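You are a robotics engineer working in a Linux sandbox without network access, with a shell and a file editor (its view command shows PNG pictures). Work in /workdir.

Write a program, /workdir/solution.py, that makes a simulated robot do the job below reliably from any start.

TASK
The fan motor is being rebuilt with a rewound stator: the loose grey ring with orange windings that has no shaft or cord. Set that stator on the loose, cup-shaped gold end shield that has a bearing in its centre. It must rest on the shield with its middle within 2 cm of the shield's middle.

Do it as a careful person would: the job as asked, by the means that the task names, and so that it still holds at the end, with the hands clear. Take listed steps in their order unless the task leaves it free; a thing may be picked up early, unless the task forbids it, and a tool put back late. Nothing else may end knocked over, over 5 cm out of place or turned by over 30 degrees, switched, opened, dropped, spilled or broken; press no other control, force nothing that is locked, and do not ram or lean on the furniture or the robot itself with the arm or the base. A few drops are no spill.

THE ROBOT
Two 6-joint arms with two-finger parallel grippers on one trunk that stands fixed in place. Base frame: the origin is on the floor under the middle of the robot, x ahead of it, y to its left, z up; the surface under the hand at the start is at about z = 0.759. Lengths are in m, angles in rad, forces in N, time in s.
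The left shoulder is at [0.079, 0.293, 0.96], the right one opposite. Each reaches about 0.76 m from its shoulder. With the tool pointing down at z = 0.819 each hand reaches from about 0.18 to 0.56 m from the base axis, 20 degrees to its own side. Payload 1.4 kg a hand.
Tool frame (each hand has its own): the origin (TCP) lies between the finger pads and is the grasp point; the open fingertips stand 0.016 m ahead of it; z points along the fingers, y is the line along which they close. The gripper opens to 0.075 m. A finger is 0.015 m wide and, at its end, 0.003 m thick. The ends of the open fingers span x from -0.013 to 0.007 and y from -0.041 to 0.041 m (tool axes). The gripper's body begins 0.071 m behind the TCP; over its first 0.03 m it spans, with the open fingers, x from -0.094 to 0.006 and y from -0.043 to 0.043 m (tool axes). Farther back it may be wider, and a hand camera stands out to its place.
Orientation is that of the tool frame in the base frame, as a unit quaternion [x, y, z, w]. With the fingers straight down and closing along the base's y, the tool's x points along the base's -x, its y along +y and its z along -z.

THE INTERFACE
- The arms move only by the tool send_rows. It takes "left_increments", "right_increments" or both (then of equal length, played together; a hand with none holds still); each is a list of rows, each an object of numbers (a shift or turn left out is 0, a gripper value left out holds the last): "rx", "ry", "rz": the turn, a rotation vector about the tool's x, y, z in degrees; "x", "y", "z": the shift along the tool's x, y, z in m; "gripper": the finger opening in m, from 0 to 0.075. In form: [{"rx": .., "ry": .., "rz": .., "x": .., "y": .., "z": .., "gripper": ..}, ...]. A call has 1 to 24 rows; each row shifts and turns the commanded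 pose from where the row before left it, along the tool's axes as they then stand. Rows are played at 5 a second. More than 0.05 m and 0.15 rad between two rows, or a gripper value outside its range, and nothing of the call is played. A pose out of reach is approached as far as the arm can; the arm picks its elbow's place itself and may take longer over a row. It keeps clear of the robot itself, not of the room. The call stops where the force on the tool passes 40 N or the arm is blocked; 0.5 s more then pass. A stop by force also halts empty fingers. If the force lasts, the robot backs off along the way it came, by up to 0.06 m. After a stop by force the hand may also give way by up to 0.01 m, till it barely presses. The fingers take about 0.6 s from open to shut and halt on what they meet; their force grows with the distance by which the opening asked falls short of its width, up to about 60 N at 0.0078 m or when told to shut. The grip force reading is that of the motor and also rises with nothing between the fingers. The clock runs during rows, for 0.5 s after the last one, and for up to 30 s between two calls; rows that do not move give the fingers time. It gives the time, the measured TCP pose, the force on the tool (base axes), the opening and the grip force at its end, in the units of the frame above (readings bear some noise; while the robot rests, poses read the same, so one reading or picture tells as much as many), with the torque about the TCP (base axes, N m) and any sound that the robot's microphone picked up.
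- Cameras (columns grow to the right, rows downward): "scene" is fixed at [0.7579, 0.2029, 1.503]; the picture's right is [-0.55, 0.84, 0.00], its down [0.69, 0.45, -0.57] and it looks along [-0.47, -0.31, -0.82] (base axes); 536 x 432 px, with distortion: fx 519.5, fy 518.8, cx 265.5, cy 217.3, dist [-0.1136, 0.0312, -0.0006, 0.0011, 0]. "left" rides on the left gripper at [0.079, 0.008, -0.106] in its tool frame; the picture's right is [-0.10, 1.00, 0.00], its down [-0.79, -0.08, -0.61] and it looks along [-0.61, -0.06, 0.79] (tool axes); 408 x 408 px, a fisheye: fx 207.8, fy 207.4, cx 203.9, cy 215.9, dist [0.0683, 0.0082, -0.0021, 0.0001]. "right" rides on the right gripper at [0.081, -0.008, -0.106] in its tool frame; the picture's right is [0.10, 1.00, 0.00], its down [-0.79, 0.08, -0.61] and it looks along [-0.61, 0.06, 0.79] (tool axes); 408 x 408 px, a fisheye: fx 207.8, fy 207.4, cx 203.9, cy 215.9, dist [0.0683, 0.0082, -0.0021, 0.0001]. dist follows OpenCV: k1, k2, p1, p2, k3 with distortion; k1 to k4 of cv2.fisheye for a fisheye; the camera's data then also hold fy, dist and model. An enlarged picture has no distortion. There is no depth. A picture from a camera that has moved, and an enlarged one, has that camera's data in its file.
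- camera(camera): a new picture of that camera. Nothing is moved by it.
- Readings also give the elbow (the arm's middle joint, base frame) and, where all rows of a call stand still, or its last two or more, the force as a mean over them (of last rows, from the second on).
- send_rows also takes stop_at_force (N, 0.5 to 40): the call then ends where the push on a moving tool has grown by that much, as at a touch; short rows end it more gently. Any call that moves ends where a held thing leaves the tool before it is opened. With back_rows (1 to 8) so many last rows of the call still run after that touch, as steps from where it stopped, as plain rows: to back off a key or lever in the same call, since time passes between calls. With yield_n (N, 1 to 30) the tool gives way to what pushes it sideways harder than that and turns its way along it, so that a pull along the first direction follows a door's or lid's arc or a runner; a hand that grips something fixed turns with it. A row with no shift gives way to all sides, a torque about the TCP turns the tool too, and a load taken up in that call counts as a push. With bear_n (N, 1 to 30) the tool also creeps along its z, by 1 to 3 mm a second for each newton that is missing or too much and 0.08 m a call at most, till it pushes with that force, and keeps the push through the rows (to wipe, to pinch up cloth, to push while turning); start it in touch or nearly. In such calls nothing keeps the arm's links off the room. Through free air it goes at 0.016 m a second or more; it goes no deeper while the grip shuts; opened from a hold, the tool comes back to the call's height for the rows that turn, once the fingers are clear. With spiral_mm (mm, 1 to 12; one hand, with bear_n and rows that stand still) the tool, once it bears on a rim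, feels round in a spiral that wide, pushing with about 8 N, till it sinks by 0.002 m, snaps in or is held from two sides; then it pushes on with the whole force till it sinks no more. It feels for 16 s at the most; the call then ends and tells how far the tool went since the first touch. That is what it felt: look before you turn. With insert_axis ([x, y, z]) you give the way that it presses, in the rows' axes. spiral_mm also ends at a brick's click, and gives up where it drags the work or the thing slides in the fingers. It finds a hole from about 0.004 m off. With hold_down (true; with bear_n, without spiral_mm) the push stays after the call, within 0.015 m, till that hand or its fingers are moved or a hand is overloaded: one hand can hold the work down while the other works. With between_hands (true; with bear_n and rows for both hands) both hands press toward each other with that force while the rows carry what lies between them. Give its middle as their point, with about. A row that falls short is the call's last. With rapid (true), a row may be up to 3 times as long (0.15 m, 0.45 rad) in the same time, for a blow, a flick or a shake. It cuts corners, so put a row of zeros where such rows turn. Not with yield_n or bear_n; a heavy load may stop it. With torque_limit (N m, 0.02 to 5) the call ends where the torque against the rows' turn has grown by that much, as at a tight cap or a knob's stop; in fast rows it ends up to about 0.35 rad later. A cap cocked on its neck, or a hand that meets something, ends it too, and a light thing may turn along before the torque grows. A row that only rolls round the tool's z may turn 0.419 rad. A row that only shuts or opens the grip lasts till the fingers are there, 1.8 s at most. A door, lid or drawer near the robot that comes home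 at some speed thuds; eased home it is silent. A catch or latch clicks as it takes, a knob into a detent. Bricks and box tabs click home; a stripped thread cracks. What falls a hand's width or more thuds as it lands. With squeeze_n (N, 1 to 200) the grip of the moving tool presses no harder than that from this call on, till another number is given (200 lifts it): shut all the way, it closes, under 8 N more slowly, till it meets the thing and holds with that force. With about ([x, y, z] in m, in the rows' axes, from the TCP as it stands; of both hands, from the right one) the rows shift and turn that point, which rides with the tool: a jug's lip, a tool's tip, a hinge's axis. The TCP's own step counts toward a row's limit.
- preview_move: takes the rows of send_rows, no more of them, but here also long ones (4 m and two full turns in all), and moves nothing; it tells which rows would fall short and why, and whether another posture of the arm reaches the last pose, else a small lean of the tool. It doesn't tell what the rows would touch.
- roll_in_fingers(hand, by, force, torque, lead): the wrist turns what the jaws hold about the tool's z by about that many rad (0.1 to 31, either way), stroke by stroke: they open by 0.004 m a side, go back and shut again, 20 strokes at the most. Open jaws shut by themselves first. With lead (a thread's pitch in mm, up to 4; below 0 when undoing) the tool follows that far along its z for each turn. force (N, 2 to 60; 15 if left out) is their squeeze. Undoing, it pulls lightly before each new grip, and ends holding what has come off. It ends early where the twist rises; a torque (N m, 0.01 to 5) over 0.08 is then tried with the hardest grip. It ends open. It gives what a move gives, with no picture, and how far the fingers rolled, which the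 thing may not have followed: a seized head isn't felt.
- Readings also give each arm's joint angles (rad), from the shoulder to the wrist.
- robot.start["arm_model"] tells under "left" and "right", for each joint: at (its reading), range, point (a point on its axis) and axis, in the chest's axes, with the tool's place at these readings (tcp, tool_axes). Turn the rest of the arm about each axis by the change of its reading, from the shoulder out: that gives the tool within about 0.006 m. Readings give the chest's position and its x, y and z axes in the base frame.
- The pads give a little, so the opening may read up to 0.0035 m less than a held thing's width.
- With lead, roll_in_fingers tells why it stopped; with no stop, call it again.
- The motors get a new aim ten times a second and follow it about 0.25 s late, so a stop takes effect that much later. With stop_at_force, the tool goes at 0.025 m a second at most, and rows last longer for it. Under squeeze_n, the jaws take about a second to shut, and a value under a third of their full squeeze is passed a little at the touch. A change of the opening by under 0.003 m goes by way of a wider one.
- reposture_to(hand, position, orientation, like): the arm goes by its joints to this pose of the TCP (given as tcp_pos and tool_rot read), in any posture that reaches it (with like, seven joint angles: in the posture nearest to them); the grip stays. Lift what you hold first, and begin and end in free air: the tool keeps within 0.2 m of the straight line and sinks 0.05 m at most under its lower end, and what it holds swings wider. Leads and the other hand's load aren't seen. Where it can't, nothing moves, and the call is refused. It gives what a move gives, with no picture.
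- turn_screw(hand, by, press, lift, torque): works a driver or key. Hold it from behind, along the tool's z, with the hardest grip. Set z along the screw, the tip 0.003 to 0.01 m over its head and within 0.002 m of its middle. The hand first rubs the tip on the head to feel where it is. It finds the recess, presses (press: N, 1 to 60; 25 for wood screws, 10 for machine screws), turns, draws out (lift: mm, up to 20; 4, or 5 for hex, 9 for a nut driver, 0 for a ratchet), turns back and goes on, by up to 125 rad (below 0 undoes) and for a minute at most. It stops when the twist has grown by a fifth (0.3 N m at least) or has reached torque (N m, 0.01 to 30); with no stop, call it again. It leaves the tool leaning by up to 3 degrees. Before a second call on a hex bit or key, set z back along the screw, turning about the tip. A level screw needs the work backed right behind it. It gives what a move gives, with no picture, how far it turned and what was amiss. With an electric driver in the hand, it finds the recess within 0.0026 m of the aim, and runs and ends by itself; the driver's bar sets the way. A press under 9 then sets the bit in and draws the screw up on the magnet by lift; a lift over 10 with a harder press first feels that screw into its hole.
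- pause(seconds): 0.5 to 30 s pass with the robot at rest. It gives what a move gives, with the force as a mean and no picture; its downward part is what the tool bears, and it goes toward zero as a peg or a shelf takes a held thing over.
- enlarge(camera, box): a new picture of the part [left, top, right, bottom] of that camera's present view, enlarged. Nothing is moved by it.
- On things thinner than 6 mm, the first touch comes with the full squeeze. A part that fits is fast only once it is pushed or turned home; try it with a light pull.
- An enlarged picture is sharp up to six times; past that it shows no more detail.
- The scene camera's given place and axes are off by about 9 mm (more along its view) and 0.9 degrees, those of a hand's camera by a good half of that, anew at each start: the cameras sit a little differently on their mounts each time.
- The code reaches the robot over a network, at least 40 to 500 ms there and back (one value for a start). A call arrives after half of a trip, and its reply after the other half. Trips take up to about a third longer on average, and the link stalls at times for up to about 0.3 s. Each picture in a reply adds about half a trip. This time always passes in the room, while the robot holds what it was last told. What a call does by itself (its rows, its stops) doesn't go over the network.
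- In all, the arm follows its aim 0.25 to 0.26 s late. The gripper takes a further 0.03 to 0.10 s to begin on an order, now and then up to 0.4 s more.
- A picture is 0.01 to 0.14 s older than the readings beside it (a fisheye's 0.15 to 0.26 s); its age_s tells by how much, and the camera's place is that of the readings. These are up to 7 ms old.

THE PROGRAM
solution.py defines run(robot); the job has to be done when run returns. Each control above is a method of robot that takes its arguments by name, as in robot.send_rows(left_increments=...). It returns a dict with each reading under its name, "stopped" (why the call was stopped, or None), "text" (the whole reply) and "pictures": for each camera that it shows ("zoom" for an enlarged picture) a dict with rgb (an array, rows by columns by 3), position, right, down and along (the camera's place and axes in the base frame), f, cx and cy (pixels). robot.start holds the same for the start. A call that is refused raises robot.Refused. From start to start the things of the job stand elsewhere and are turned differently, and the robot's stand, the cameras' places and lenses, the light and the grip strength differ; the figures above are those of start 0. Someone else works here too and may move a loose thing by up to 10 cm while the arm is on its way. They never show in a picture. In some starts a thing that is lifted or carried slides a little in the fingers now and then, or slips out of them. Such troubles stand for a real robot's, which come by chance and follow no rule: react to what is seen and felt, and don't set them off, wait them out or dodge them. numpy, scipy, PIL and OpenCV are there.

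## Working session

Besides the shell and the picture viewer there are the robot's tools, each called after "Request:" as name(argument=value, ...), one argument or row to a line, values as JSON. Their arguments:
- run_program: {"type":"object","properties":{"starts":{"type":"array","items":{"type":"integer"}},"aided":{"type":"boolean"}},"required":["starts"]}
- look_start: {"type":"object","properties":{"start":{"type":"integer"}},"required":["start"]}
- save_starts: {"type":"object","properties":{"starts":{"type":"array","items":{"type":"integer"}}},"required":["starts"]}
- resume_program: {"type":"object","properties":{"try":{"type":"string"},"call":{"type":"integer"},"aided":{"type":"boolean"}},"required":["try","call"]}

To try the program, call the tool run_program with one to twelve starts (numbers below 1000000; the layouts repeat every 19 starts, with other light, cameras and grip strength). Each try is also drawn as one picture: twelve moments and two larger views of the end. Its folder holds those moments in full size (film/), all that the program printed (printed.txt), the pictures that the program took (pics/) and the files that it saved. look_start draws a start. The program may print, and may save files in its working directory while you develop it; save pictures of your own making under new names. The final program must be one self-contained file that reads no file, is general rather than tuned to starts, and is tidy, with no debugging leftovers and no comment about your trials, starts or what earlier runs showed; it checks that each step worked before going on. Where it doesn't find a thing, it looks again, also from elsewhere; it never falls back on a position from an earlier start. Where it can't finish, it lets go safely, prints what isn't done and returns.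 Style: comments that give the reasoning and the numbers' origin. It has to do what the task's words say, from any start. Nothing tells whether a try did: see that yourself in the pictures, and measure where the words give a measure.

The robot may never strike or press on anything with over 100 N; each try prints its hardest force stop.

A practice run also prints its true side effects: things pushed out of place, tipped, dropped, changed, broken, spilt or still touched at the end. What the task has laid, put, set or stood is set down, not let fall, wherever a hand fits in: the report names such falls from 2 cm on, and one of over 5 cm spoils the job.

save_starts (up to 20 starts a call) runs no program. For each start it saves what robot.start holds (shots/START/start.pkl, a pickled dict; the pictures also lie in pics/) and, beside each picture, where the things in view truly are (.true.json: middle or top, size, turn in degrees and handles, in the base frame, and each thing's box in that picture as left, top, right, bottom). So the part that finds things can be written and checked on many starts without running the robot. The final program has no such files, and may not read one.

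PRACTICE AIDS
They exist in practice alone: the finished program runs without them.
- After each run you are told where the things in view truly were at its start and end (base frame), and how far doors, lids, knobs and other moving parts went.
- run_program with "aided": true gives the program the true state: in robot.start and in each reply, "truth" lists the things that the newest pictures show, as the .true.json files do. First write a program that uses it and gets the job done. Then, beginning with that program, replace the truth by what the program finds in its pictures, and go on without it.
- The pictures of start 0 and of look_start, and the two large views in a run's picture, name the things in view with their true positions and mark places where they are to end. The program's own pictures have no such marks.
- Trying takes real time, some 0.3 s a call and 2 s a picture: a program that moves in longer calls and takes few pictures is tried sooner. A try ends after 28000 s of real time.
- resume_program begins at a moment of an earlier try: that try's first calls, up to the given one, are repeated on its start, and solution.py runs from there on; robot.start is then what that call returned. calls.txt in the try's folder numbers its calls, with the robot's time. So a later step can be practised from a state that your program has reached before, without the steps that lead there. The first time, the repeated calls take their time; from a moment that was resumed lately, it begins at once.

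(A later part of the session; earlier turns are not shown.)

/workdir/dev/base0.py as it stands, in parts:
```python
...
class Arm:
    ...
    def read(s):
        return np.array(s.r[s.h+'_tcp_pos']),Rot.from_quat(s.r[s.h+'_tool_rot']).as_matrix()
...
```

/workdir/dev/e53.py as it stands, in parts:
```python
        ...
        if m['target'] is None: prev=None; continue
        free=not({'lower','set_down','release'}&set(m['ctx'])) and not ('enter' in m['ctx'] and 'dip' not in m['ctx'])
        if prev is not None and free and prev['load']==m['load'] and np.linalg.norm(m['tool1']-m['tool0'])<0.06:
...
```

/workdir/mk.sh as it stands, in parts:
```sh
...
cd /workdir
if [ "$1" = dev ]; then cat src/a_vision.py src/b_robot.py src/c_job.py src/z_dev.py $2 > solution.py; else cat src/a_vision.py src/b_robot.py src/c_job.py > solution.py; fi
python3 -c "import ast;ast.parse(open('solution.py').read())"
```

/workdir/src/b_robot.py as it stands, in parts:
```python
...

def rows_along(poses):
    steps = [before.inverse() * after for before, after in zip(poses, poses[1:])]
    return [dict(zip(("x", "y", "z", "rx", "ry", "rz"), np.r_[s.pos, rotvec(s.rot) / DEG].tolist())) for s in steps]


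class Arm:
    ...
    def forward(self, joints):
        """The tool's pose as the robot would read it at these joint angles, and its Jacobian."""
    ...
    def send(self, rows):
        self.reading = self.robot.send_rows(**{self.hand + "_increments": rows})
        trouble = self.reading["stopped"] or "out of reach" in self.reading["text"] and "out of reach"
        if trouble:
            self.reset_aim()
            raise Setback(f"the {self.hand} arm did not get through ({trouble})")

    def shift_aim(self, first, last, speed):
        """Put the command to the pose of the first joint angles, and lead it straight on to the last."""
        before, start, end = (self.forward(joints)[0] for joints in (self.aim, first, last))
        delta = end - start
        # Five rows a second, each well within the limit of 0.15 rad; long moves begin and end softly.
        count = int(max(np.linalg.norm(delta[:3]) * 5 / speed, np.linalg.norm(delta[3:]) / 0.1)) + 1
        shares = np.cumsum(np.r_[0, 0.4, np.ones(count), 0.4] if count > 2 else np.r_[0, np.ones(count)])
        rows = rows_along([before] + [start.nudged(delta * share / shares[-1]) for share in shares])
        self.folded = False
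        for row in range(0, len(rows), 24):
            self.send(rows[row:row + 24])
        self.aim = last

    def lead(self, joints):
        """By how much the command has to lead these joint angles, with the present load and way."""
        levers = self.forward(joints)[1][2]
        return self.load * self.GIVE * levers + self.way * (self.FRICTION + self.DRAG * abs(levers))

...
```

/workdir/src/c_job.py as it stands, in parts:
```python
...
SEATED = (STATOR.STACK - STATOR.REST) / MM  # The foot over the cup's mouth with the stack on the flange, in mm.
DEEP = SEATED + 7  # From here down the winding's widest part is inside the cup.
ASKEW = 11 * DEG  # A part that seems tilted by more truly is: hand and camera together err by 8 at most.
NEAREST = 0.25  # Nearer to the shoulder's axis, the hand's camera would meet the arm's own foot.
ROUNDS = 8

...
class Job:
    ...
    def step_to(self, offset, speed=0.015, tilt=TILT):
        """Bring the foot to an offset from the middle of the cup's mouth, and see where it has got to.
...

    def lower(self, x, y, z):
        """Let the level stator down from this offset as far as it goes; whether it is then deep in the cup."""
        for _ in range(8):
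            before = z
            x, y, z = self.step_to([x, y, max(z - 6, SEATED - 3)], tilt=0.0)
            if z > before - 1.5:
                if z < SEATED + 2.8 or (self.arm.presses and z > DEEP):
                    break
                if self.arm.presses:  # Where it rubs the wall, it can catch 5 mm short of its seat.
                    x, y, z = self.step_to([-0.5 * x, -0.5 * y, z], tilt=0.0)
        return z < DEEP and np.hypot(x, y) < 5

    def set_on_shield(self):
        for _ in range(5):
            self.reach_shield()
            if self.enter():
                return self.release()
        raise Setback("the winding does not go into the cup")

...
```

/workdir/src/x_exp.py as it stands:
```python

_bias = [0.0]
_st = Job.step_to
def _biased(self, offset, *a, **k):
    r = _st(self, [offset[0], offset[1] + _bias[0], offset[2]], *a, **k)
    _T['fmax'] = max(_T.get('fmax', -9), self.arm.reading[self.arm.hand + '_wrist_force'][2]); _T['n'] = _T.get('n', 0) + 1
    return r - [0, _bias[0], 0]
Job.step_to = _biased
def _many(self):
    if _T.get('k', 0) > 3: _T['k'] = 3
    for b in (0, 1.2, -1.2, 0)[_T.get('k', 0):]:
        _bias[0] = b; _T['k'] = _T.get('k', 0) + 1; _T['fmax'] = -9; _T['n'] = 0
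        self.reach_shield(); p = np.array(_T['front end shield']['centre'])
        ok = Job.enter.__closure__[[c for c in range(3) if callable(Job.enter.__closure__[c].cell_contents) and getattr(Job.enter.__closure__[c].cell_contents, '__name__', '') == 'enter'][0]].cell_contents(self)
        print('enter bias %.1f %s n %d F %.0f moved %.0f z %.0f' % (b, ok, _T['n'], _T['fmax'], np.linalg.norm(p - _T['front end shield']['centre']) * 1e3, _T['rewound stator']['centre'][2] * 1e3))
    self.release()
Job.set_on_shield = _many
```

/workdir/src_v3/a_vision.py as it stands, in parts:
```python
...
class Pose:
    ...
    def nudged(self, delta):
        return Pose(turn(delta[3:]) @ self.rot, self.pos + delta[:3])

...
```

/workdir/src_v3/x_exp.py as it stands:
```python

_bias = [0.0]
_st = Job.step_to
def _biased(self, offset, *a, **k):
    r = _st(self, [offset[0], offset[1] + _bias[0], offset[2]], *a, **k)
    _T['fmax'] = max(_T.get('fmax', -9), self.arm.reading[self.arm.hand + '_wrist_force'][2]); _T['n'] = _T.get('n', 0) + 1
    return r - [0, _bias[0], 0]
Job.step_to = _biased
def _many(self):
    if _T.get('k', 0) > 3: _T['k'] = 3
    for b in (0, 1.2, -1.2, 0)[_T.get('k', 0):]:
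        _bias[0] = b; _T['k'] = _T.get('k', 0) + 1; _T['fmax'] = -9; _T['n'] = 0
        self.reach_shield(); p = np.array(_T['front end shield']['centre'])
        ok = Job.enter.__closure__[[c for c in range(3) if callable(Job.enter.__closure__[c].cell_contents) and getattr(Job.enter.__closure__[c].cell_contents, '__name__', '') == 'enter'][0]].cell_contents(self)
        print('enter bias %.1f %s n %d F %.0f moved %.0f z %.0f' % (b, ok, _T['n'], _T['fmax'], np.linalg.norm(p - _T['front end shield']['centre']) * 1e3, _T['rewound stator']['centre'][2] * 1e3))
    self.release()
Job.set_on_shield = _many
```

```bash
cd /workdir && python3 - <<'E'
p='src/b_robot.py'; s=open(p).read()
old=s[s.index("    def shift_aim(self"):s.index("    def lead(self")]
new='''    def shift_aim(self, first, last, speed):
        """Lead the command briskly to the pose of the first joint angles, and at this speed on to the last."""
        before, start, end = (self.forward(joints)[0] for joints in (self.aim, first, last))
        rows = rows_along([before] + line(before, start, 0.12) + line(start, end, speed))
        self.folded = False
        for row in range(0, len(rows), 24):
            self.send(rows[row:row + 24])
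        self.aim = last

'''
s=s.replace(old,new)
s=s.replace('''def rows_along(poses):''','''def line(start, end, speed):
    """Poses on from start to end, five a second and well within a row's limit of 0.15 rad."""
    delta = end - start
    count = int(max(np.linalg.norm(delta[:3]) * 5 / speed, np.linalg.norm(delta[3:]) / 0.1)) + 1
    steps = np.r_[0.4, np.ones(count), 0.4] if count > 2 else np.ones(count)  # Long moves begin and end softly.
    return [start.nudged(delta * share) for share in np.cumsum(steps) / steps.sum()]


def rows_along(poses):''')
open(p,'w').write(s)

p='src/c_job.py'; s=open(p).read()
old=s[s.index("    def lower(self"):s.index("    def set_on_shield")]
new='''    def sink(self, x, y, z):
        """Go down from this offset until something bears the stator; gives the offset and the mm of press."""
        press = 0.0
        for _ in range(8):
            before, goal = z, max(z - 6, SEATED - 3)
            x, y, z = self.step_to([x, y, goal], tilt=0.0)
            stalled = z > before - 1.5
            press = press * stalled + z - goal
            if stalled and (z < HOME or press > 9):  # 9 mm are more than the arm trails in free air.
                break
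        return x, y, z, press

    def lower(self, x, y, z):
        """Let the level stator down into its seat; whether it is then deep in the cup.

        Where the winding rubs the wall it can catch, 5 mm short, and pressing on would only shove
        the shield. So it backs off the far wall on its way; if caught, it rises and tries another side.
        """
        x, y, z, press = self.sink(x - 2.5, y, z)
        for ahead, left in ((-4, 0), (0, 3), (0, -3)):
            if HOME <= z < DEEP:
                x, y, z = self.step_to([x, y, z + press + 4], tilt=0.0)
                x, y, z, press = self.sink(*self.step_to([x + ahead, y + left, z], tilt=0.0))
        return z < DEEP and np.hypot(x, y) < 5

'''
s=s.replace(old,new)
s=s.replace('''DEEP = SEATED + 7  # From here down the winding's widest part is inside the cup.
''','''HOME = SEATED + 2.8  # That much allows for the error of measuring it.
DEEP = SEATED + 7  # From here down the winding's widest part is inside the cup.
''').replace("ROUNDS = 8","ROUNDS = 12")
open(p,'w').write(s)
E
sed -i "s/'lower','set_down'/'lower','sink','set_down'/" dev/e5[23].py
./mk.sh dev src/x_exp.py
```

```text
(no output)
```

Request:
run_program(
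  starts=[185,128,129,171,173,189],
  aided=true,
)

```text
start 185: the program ran to its end; ended at 182 s after 174 calls; force stops 0; side effects: none; picture: runs/029_start185/film.png
truly, at the start (base frame, m): rewound stator middle [0.575, -0.176, 0.782], turned -75.0 degrees; front end shield middle [0.401, 0.084, 0.771], turned 141.0 degrees; motor screw middle [0.617, 0.188, 0.763], turned 138.0 degrees
truly, at the end (base frame, m): rewound stator middle [0.408, 0.091, 0.79], turned -44.0 degrees; front end shield middle [0.409, 0.092, 0.771], turned 151.0 degrees; long self-tapping screw middle [0.58, 0.169, 0.763], turned -109.0 degrees; motor screw middle [0.617, 0.188, 0.763], turned 138.0 degrees; plain yoke clamp middle [0.629, 0.175, 0.763], turned 67.0 degrees; worn bearing middle [0.52, 0.367, 0.763], turned -45.0 degrees; left front guard clip middle [0.464, 0.453, 0.838], turned to 90.0 degrees (shut 0.0, open 90.0); motor cover middle [0.55, 0.46, 0.865], turned 42.0 degrees; motor screw middle [0.645, 0.393, 0.763], turned 148.0 degrees; right front guard clip middle [0.659, 0.407, 0.815], turned to 90.0 degrees (shut 0.0, open 90.0); motor screw middle [0.664, 0.388, 0.763], turned -22.0 degrees; green motor lead middle [0.792, 0.221, 0.768]; motor cowl middle [0.597, 0.464, 0.815], turned -50.0 degrees; cross-head screwdriver middle [0.832, 0.164, 0.771], turned 88.0 degrees
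truly, parts that move: left front guard clip turns from 0 (shut) to 90 (open) degrees: 90 at the start, 90 to 90 on the way, 90 at the end; meter switch turns from 0 (shut) to 90 (open) degrees: 0 at the start, 0 to 0 on the way, 0 at the end; right front guard clip turns from 0 (shut) to 90 (open) degrees: 90 at the start, 90 to 90 on the way, 90 at the end; rotor shaft turns from 0 (shut) to 360 (open) degrees: 0 at the start, 0 to 0 on the way, 0 at the end
choose_posture right lean 36 yaw 13
choose_posture right lean 32 yaw 14
enter bias 0.0 True n 8 F -1 moved 4 z 790
enter bias 1.2 True n 7 F 0 moved 3 z 790
enter bias -1.2 True n 10 F -2 moved 5 z 790
enter bias 0.0 True n 8 F 0 moved 4 z 790
Done: the stator rests in the end shield, 2 mm off its middle.

start 128: the program ran to its end; ended at 232 s after 174 calls; force stops 0; side effects: none; picture: runs/029_start128/film.png
truly, at the start (base frame, m): rewound stator middle [0.575, -0.176, 0.782], turned -75.0 degrees; front end shield middle [0.401, 0.084, 0.771], turned 141.0 degrees; long self-tapping screw middle [0.58, 0.169, 0.763], turned -109.0 degrees; plain yoke clamp middle [0.629, 0.175, 0.763], turned 67.0 degrees; worn bearing middle [0.52, 0.367, 0.763], turned -45.0 degrees; left front guard clip middle [0.464, 0.453, 0.838], turned to 90.0 degrees (shut 0.0, open 90.0); motor cover middle [0.55, 0.46, 0.865], turned 42.0 degrees
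truly, at the end (base frame, m): rewound stator middle [0.409, 0.09, 0.79], turned -48.0 degrees; front end shield middle [0.409, 0.09, 0.771], turned 147.0 degrees; long self-tapping screw middle [0.58, 0.169, 0.763], turned -109.0 degrees; motor screw middle [0.617, 0.188, 0.763], turned 138.0 degrees; plain yoke clamp middle [0.629, 0.175, 0.763], turned 67.0 degrees; worn bearing middle [0.52, 0.367, 0.763], turned -45.0 degrees; left front guard clip middle [0.464, 0.453, 0.838], turned to 90.0 degrees (shut 0.0, open 90.0); motor cover middle [0.55, 0.46, 0.865], turned 42.0 degrees; right front guard clip middle [0.659, 0.407, 0.815], turned to 90.0 degrees (shut 0.0, open 90.0); green motor lead middle [0.792, 0.221, 0.768]; motor cowl middle [0.597, 0.464, 0.815], turned -50.0 degrees; cross-head screwdriver middle [0.832, 0.164, 0.771], turned 88.0 degrees; rear end shield middle [0.769, 0.328, 0.797], turned -46.0 degrees
truly, parts that move: left front guard clip turns from 0 (shut) to 90 (open) degrees: 90 at the start, 90 to 90 on the way, 90 at the end; meter switch turns from 0 (shut) to 90 (open) degrees: 0 at the start, 0 to 0 on the way, 0 at the end; right front guard clip turns from 0 (shut) to 90 (open) degrees: 90 at the start, 90 to 90 on the way, 90 at the end; rotor shaft turns from 0 (shut) to 360 (open) degrees: 0 at the start, 0 to 0 on the way, 0 at the end
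choose_posture right lean 40 yaw 12
choose_posture right lean 36 yaw 14
enter bias 0.0 True n 8 F 1 moved 2 z 790
enter bias 1.2 True n 10 F -1 moved 6 z 790
enter bias -1.2 True n 8 F 0 moved 4 z 790
enter bias 0.0 True n 7 F -1 moved 2 z 790
Done: the stator rests in the end shield, 1 mm off its middle.

start 129: the program ran to its end; ended at 180 s after 168 calls; force stops 0; side effects: none; picture: runs/029_start129/film.png
truly, at the start (base frame, m): rewound stator middle [0.561, -0.097, 0.782], turned 175.0 degrees; front end shield middle [0.439, -0.056, 0.771], turned 83.0 degrees; plain yoke clamp middle [0.629, 0.175, 0.763], turned 67.0 degrees; worn bearing middle [0.52, 0.367, 0.763], turned -45.0 degrees
truly, at the end (base frame, m): rewound stator middle [0.463, -0.042, 0.79], turned -174.0 degrees; front end shield middle [0.462, -0.042, 0.771], turned 81.0 degrees; plain yoke clamp middle [0.629, 0.175, 0.763], turned 67.0 degrees; cross-head screwdriver middle [0.832, 0.164, 0.771], turned 88.0 degrees; left front guard clip middle [0.464, 0.453, 0.838], turned to 90.0 degrees (shut 0.0, open 90.0); worn bearing middle [0.52, 0.367, 0.763], turned -45.0 degrees; green motor lead middle [0.792, 0.221, 0.768]
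truly, parts that move: left front guard clip turns from 0 (shut) to 90 (open) degrees: 90 at the start, 90 to 90 on the way, 90 at the end; meter switch turns from 0 (shut) to 90 (open) degrees: 0 at the start, 0 to 0 on the way, 0 at the end
choose_posture right lean 32 yaw 20
choose_posture right lean 36 yaw 22
enter bias 0.0 True n 10 F 1 moved 3 z 790
enter bias 1.2 True n 8 F 0 moved 4 z 790
enter bias -1.2 False n 7 F 2 moved 20 z 807
enter bias 0.0 True n 9 F 1 moved 4 z 790
Done: the stator rests in the end shield, 2 mm off its middle.

start 171: the program ran to its end; ended at 216 s after 169 calls; force stops 0; side effects: none; picture: runs/029_start171/film.png
truly, at the start (base frame, m): rewound stator middle [0.558, -0.098, 0.782], turned 14.0 degrees; front end shield middle [0.45, 0.059, 0.771], turned 143.0 degrees; plain yoke clamp middle [0.629, 0.175, 0.763], turned 67.0 degrees; worn bearing middle [0.52, 0.367, 0.763], turned -45.0 degrees; left front guard clip middle [0.464, 0.453, 0.838], turned to 90.0 degrees (shut 0.0, open 90.0); motor cover middle [0.55, 0.46, 0.865], turned 42.0 degrees
truly, at the end (base frame, m): rewound stator middle [0.459, 0.065, 0.79], turned 33.0 degrees; front end shield middle [0.459, 0.064, 0.771], turned 138.0 degrees; long self-tapping screw middle [0.58, 0.169, 0.763], turned -109.0 degrees; motor screw middle [0.617, 0.188, 0.763], turned 138.0 degrees; plain yoke clamp middle [0.629, 0.175, 0.763], turned 67.0 degrees; fibre spacer middle [0.697, 0.251, 0.761], turned -70.0 degrees; worn bearing middle [0.52, 0.367, 0.763], turned -45.0 degrees; lead ends middle [0.8, 0.139, 0.761], turned -45.0 degrees; green motor lead middle [0.792, 0.221, 0.768]; left front guard clip middle [0.464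, 0.453, 0.838], turned to 90.0 degrees (shut 0.0, open 90.0); cross-head screwdriver middle [0.832, 0.164, 0.771], turned 88.0 degrees; steel-bushed yoke clamp middle [0.838, 0.056, 0.763], turned 5.0 degrees; motor cover middle [0.55, 0.46, 0.865], turned 42.0 degrees; rear end shield middle [0.769, 0.328, 0.797], turned -46.0 degrees; wound stator middle [0.791, 0.305, 0.797], turned -46.0 degrees; rotor shaft middle [0.794, 0.303, 0.797], turned to 0.0 degrees (shut 0.0, open 360.0)
truly, parts that move: left front guard clip turns from 0 (shut) to 90 (open) degrees: 90 at the start, 90 to 90 on the way, 90 at the end; meter switch turns from 0 (shut) to 90 (open) degrees: 0 at the start, 0 to 0 on the way, 0 at the end; rotor shaft turns from 0 (shut) to 360 (open) degrees: 0 at the start, 0 to 0 on the way, 0 at the end; right front guard clip turns from 0 (shut) to 90 (open) degrees: 90 at the start, 90 to 90 on the way, 90 at the end
choose_posture right lean 44 yaw 23
enter bias 0.0 True n 10 F -1 moved 3 z 790
enter bias 1.2 True n 8 F 0 moved 4 z 790
enter bias -1.2 True n 9 F 0 moved 4 z 790
enter bias 0.0 True n 8 F -1 moved 4 z 790
Done: the stator rests in the end shield, 1 mm off its middle.

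start 173: the program ran to its end; ended at 227 s after 193 calls; force stops 0; side effects: none; picture: runs/029_start173/film.png
truly, at the start (base frame, m): rewound stator middle [0.625, -0.107, 0.782], turned 2.0 degrees; front end shield middle [0.359, 0.123, 0.771], turned -68.0 degrees; plain yoke clamp middle [0.664, 0.21, 0.763], turned 67.0 degrees; worn bearing middle [0.555, 0.402, 0.763], turned -45.0 degrees; left front guard clip middle [0.499, 0.488, 0.838], turned to 90.0 degrees (shut 0.0, open 90.0)
truly, at the end (base frame, m): rewound stator middle [0.367, 0.135, 0.79], turned 36.0 degrees; front end shield middle [0.366, 0.134, 0.771], turned -69.0 degrees; long self-tapping screw middle [0.615, 0.204, 0.763], turned -109.0 degrees; motor screw middle [0.652, 0.224, 0.763], turned 138.0 degrees; plain yoke clamp middle [0.664, 0.21, 0.763], turned 67.0 degrees; worn bearing middle [0.555, 0.402, 0.763], turned -45.0 degrees; left front guard clip middle [0.499, 0.488, 0.838], turned to 90.0 degrees (shut 0.0, open 90.0); motor cover middle [0.585, 0.495, 0.865], turned 42.0 degrees
truly, parts that move: left front guard clip turns from 0 (shut) to 90 (open) degrees: 90 at the start, 90 to 90 on the way, 90 at the end; meter switch turns from 0 (shut) to 90 (open) degrees: 0 at the start, 0 to 0 on the way, 0 at the end; right front guard clip turns from 0 (shut) to 90 (open) degrees: 90 at the start, 90 to 90 on the way, 90 at the end
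choose_posture right lean 48 yaw 18
Setback: the stator has slid in the fingers.
choose_posture right lean 36 yaw 43
enter bias 1.2 True n 7 F -0 moved 3 z 790
enter bias -1.2 True n 11 F -0 moved 10 z 790
enter bias 0.0 True n 8 F -0 moved 2 z 790
Done: the stator rests in the end shield, 2 mm off its middle.

start 189: the program ran to its end; ended at 163 s after 159 calls; force stops 0; side effects: none; picture: runs/029_start189/film.png
truly, at the start (base frame, m): rewound stator middle [0.547, -0.032, 0.782], turned 139.0 degrees; front end shield middle [0.447, 0.065, 0.771], turned 24.0 degrees; long self-tapping screw middle [0.615, 0.204, 0.763], turned -109.0 degrees; motor screw middle [0.652, 0.224, 0.763], turned 138.0 degrees; worn bearing middle [0.555, 0.402, 0.763], turned -45.0 degrees; left front guard clip middle [0.499, 0.488, 0.838], turned to 90.0 degrees (shut 0.0, open 90.0); plain yoke clamp middle [0.664, 0.211, 0.763], turned 67.0 degrees
truly, at the end (base frame, m): rewound stator middle [0.459, 0.075, 0.79], turned 151.0 degrees; front end shield middle [0.458, 0.074, 0.771], turned 16.0 degrees; long self-tapping screw middle [0.615, 0.204, 0.763], turned -109.0 degrees; motor screw middle [0.652, 0.224, 0.763], turned 138.0 degrees; plain yoke clamp middle [0.664, 0.211, 0.763], turned 67.0 degrees; worn bearing middle [0.555, 0.402, 0.763], turned -45.0 degrees; lead ends middle [0.835, 0.175, 0.761], turned -45.0 degrees; left front guard clip middle [0.499, 0.488, 0.838], turned to 90.0 degrees (shut 0.0, open 90.0); green motor lead middle [0.827, 0.257, 0.768]; cross-head screwdriver middle [0.867, 0.2, 0.771], turned 88.0 degrees; steel-bushed yoke clamp middle [0.874, 0.091, 0.763], turned 5.0 degrees; motor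 cover middle [0.585, 0.495, 0.865], turned 42.0 degrees
truly, parts that move: left front guard clip turns from 0 (shut) to 90 (open) degrees: 90 at the start, 90 to 90 on the way, 90 at the end; rotor shaft turns from 0 (shut) to 360 (open) degrees: 0 at the start, 0 to 0 on the way, 0 at the end; right front guard clip turns from 0 (shut) to 90 (open) degrees: 90 at the start, 90 to 90 on the way, 90 at the end
choose_posture right lean 40 yaw 28
enter bias 0.0 True n 7 F -0 moved 4 z 790
enter bias 1.2 True n 7 F 0 moved 4 z 790
enter bias -1.2 True n 8 F -0 moved 6 z 790
enter bias 0.0 True n 12 F 1 moved 4 z 791
Done: the stator rests in the end shield, 2 mm off its middle.
```

```bash
cd /workdir && grep -E "^(step_to|enter|Setback|STOP|TEXT)" runs/029_start129/log.txt | cut -c1-130 | sed -n 21,28p; echo; grep -B32 "enter bias -1.2" runs/029_start129/log.txt | grep -E "see_held|follow" | cut -c1-150; echo;  grep -E "^(step_to|enter|Setback|STOP|TEXT)" runs/029_start173/log.txt | cut -c1-130 | grep -B11 "bias -1.2"; echo; grep -E "^(step_to|enter|Setback|STOP|TEXT)" runs/029_start189/log.txt | cut -c1-130 | tail -13
```

```text
step_to [-5.  -1.2 15. ] -> [-5.8  1.  12.9] true [-6.8 -0.  14. ] F [3.2, 2.1, -5.0] elbow 1.75
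step_to [-5.8 -1.2 12.9] -> [-4.9  2.  14.3] true [-5.7  1.6 15. ] F [2.5, 3.2, -4.3] elbow 1.75
step_to [-4.9 -1.2 14.3] -> [-6.2 -1.2 14.4] true [-7.1 -2.3 15. ] F [-4.5, -2.0, -3.1] elbow 1.75
step_to [-5.  -1.2  0. ] -> [-3.2 -2.4  1.5] true [-4.  -3.1  2. ] F [-0.2, -0.6, -1.4] elbow 1.77
step_to [ 5.  -0.6 -5.5] -> [ 1.  -3.   1.4] true [ 0.8 -3.6  2. ] F [-5.3, -3.0, 0.1] elbow 1.74
step_to [ 4.  -1.2 -5.5] -> [ 1.  -3.   1.3] true [ 0. -3.  2.] F [-4.2, -3.5, 0.9] elbow 1.69
step_to [ 4.  -1.2 -5.5] -> [ 7.2 -5.   0.2] true [ 0.3 -4.4 -4. ] F [-4.5, -3.7, 2.4] elbow 1.65
enter bias -1.2 False n 7 F 2 moved 20 z 807

see_held off [ 0.9 -0.   1.6] turned 0.4 opening 63.1
see_held off [ 1.  -0.   1.3] turned 0.3 opening 63.1
   #51 follow shield 0.64 at [444.  -49.7 787.2] moved [ 1.7 -3.  -0.1] tilt 1 cpu 0.1 t 114 T [440. -56. 820.] 8 [443. -54.]
see_held off [1.  0.  1.2] turned 0.2 opening 63.1
   #53 follow shield 0.65 at [444.8 -51.8 787.2] moved [ 0.7 -2.1  0. ] tilt 1 cpu 0.1 t 117 T [440. -54. 821.] 8 [443. -54.]
see_held off [1.  0.  1.3] turned 0.3 opening 63.1
   #55 follow shield 0.64 at [445.  -51.8 786.6] moved [ 0.3  0.  -0.7] tilt 1 cpu 0.1 t 120 T [441. -58. 821.] 8 [443. -54.]
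see_held off [1.  0.  1.3] turned 0.3 opening 62.9
   #57 follow shield 0.62 at [443.7 -50.2 786.2] moved [-1.3  1.6 -0.3] tilt 1 cpu 0.2 t 123 T [444. -57. 808.] 8 [443. -54.]
see_held off [ 1.1 -0.   1.3] turned 0.3 opening 62.9
   #59 follow shield 0.62 at [449.6 -45.7 786.1] moved [ 5.8  4.5 -0.1] tilt 1 cpu 0.1 t 127 T [454. -52. 808.] 7 [449. -51.]
see_held off [1.1 0.  1.3] turned 0.3 opening 63.1
   #61 follow shield 0.62 at [453.5 -41.9 786. ] moved [ 4.   3.8 -0.1] tilt 1 cpu 0.1 t 131 T [458. -49. 808.] 7 [454. -48.]
see_held off [1.1 0.  1.3] turned 0.4 opening 63.1
   #63 follow shield 0.28 at [459.9 -40.3 787. ] moved [6.4 1.7 1. ] tilt 1 cpu 0.1 t 134 T [465. -47. 807.] 7 [460. -45.]

step_to [-5.  -1.2 15. ] -> [-5.7 -4.1 11.1] true [-6.6 -3.8 11. ] F [0.0, 1.9, -5.2] elbow 1.27
step_to [-5.7 -1.2 11.1] -> [-2.  -5.4 13.6] true [-3.3 -5.  14. ] F [1.9, 2.0, -4.4] elbow 1.28
step_to [-3.  -1.2 13.6] -> [-2.2 -0.6 13.4] true [-3.2  0.  14. ] F [-0.5, -2.1, -3.4] elbow 1.28
step_to [-5.  -1.2  0. ] -> [-8.9 -0.8 -0.1] true [-9.6  0.3  0. ] F [-3.1, -5.1, -3.4] elbow 1.32
step_to [ 5.  -1.4 -5.5] -> [ 1.   0.2 -3.9] true [ 0.4  0.2 -4. ] F [-5.3, -5.6, -2.8] elbow 1.24
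step_to [ 4.  -1.2 -5.5] -> [ 0.8  0.  -5.5] true [ 0.4  0.2 -5. ] F [-3.8, -5.4, -2.9] elbow 1.22
step_to [ 1.8  0.  -6.5] -> [ 1.4 -1.  -3.8] true [ 0.2 -0.8 -4. ] F [4.1, 5.6, -4.4] elbow 1.51
step_to [-1.1 -1.  -9.8] -> [-0.6 -1.  -8.8] true [-1.6 -1.2 -9. ] F [0.1, -0.6, -1.9] elbow 1.51
step_to [ -0.6  -1.  -14.8] -> [ -0.6  -0.5 -13.8] true [ -0.8  -0.6 -14. ] F [-0.1, 0.9, -1.4] elbow 1.51
step_to [ -0.6  -0.5 -19. ] -> [  1.   -1.2 -15.4] true [  0.6  -0.8 -16. ] F [1.2, 0.5, -0.4] elbow 1.52
step_to [  1.   -1.2 -19. ] -> [  2.   -0.6 -15.6] true [  0.6  -0.8 -16. ] F [-5.0, -4.5, -1.1] elbow 1.51
enter bias -1.2 True n 11 F -0 moved 10 z 790

step_to [-5.  0. 15.] -> [-3.3  2.6 14.1] true [-3.6  2.1 14. ] F [4.7, 3.2, -4.4] elbow 1.41
step_to [-3.3  0.  14.1] -> [-3.8  2.6 16.2] true [-4.   2.1 16. ] F [-4.6, -3.8, -3.1] elbow 1.38
step_to [-3.8  0.  16.2] -> [-3.1  1.5 15.4] true [-3.9  0.7 16. ] F [3.7, 4.8, -4.5] elbow 1.39
step_to [-3.1  0.  15.4] -> [-3.7 -2.4 15.2] true [-4.5 -2.9 15. ] F [-4.6, -3.5, -3.3] elbow 1.39
step_to [-3.7  0.  15.2] -> [-3.8 -3.2 15.7] true [-3.8 -3.6 16. ] F [-3.4, -2.9, -2.9] elbow 1.38
step_to [-3.8  0.  15.7] -> [-2.5 -0.1 15.4] true [-3.2  0.  16. ] F [3.4, 2.5, -4.4] elbow 1.38
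step_to [-5.  0.  0.] -> [-5.6  0.7  2. ] true [-6.8  0.6  2. ] F [-0.2, 0.9, -1.7] elbow 1.42
step_to [-5.6  0.  -2. ] -> [-4.9  0.8 -1.1] true [-5.3  0.7 -1. ] F [-1.1, 1.1, -1.3] elbow 1.43
step_to [ 5.  -0.4 -5.5] -> [ 1.9 -0.7 -8.9] true [-0.4  0.1 -9. ] F [-5.8, -4.7, -3.1] elbow 1.38
step_to [ 2.9 -0.7 -9.9] -> [ 2.1 -0.3 -9.5] true [  0.7   0.7 -10. ] F [3.5, 4.0, -4.6] elbow 1.63
step_to [ -0.4  -0.3 -15.5] -> [ -0.5  -0.8 -14. ] true [ -1.4  -1.4 -15. ] F [1.2, 1.3, -1.4] elbow 1.65
step_to [ -0.5  -0.8 -19. ] -> [  1.9  -0.5 -14.8] true [  1.   0. -15.] F [-0.6, -0.9, 0.7] elbow 1.66
enter bias 0.0 True n 12 F 1 moved 4 z 791
```

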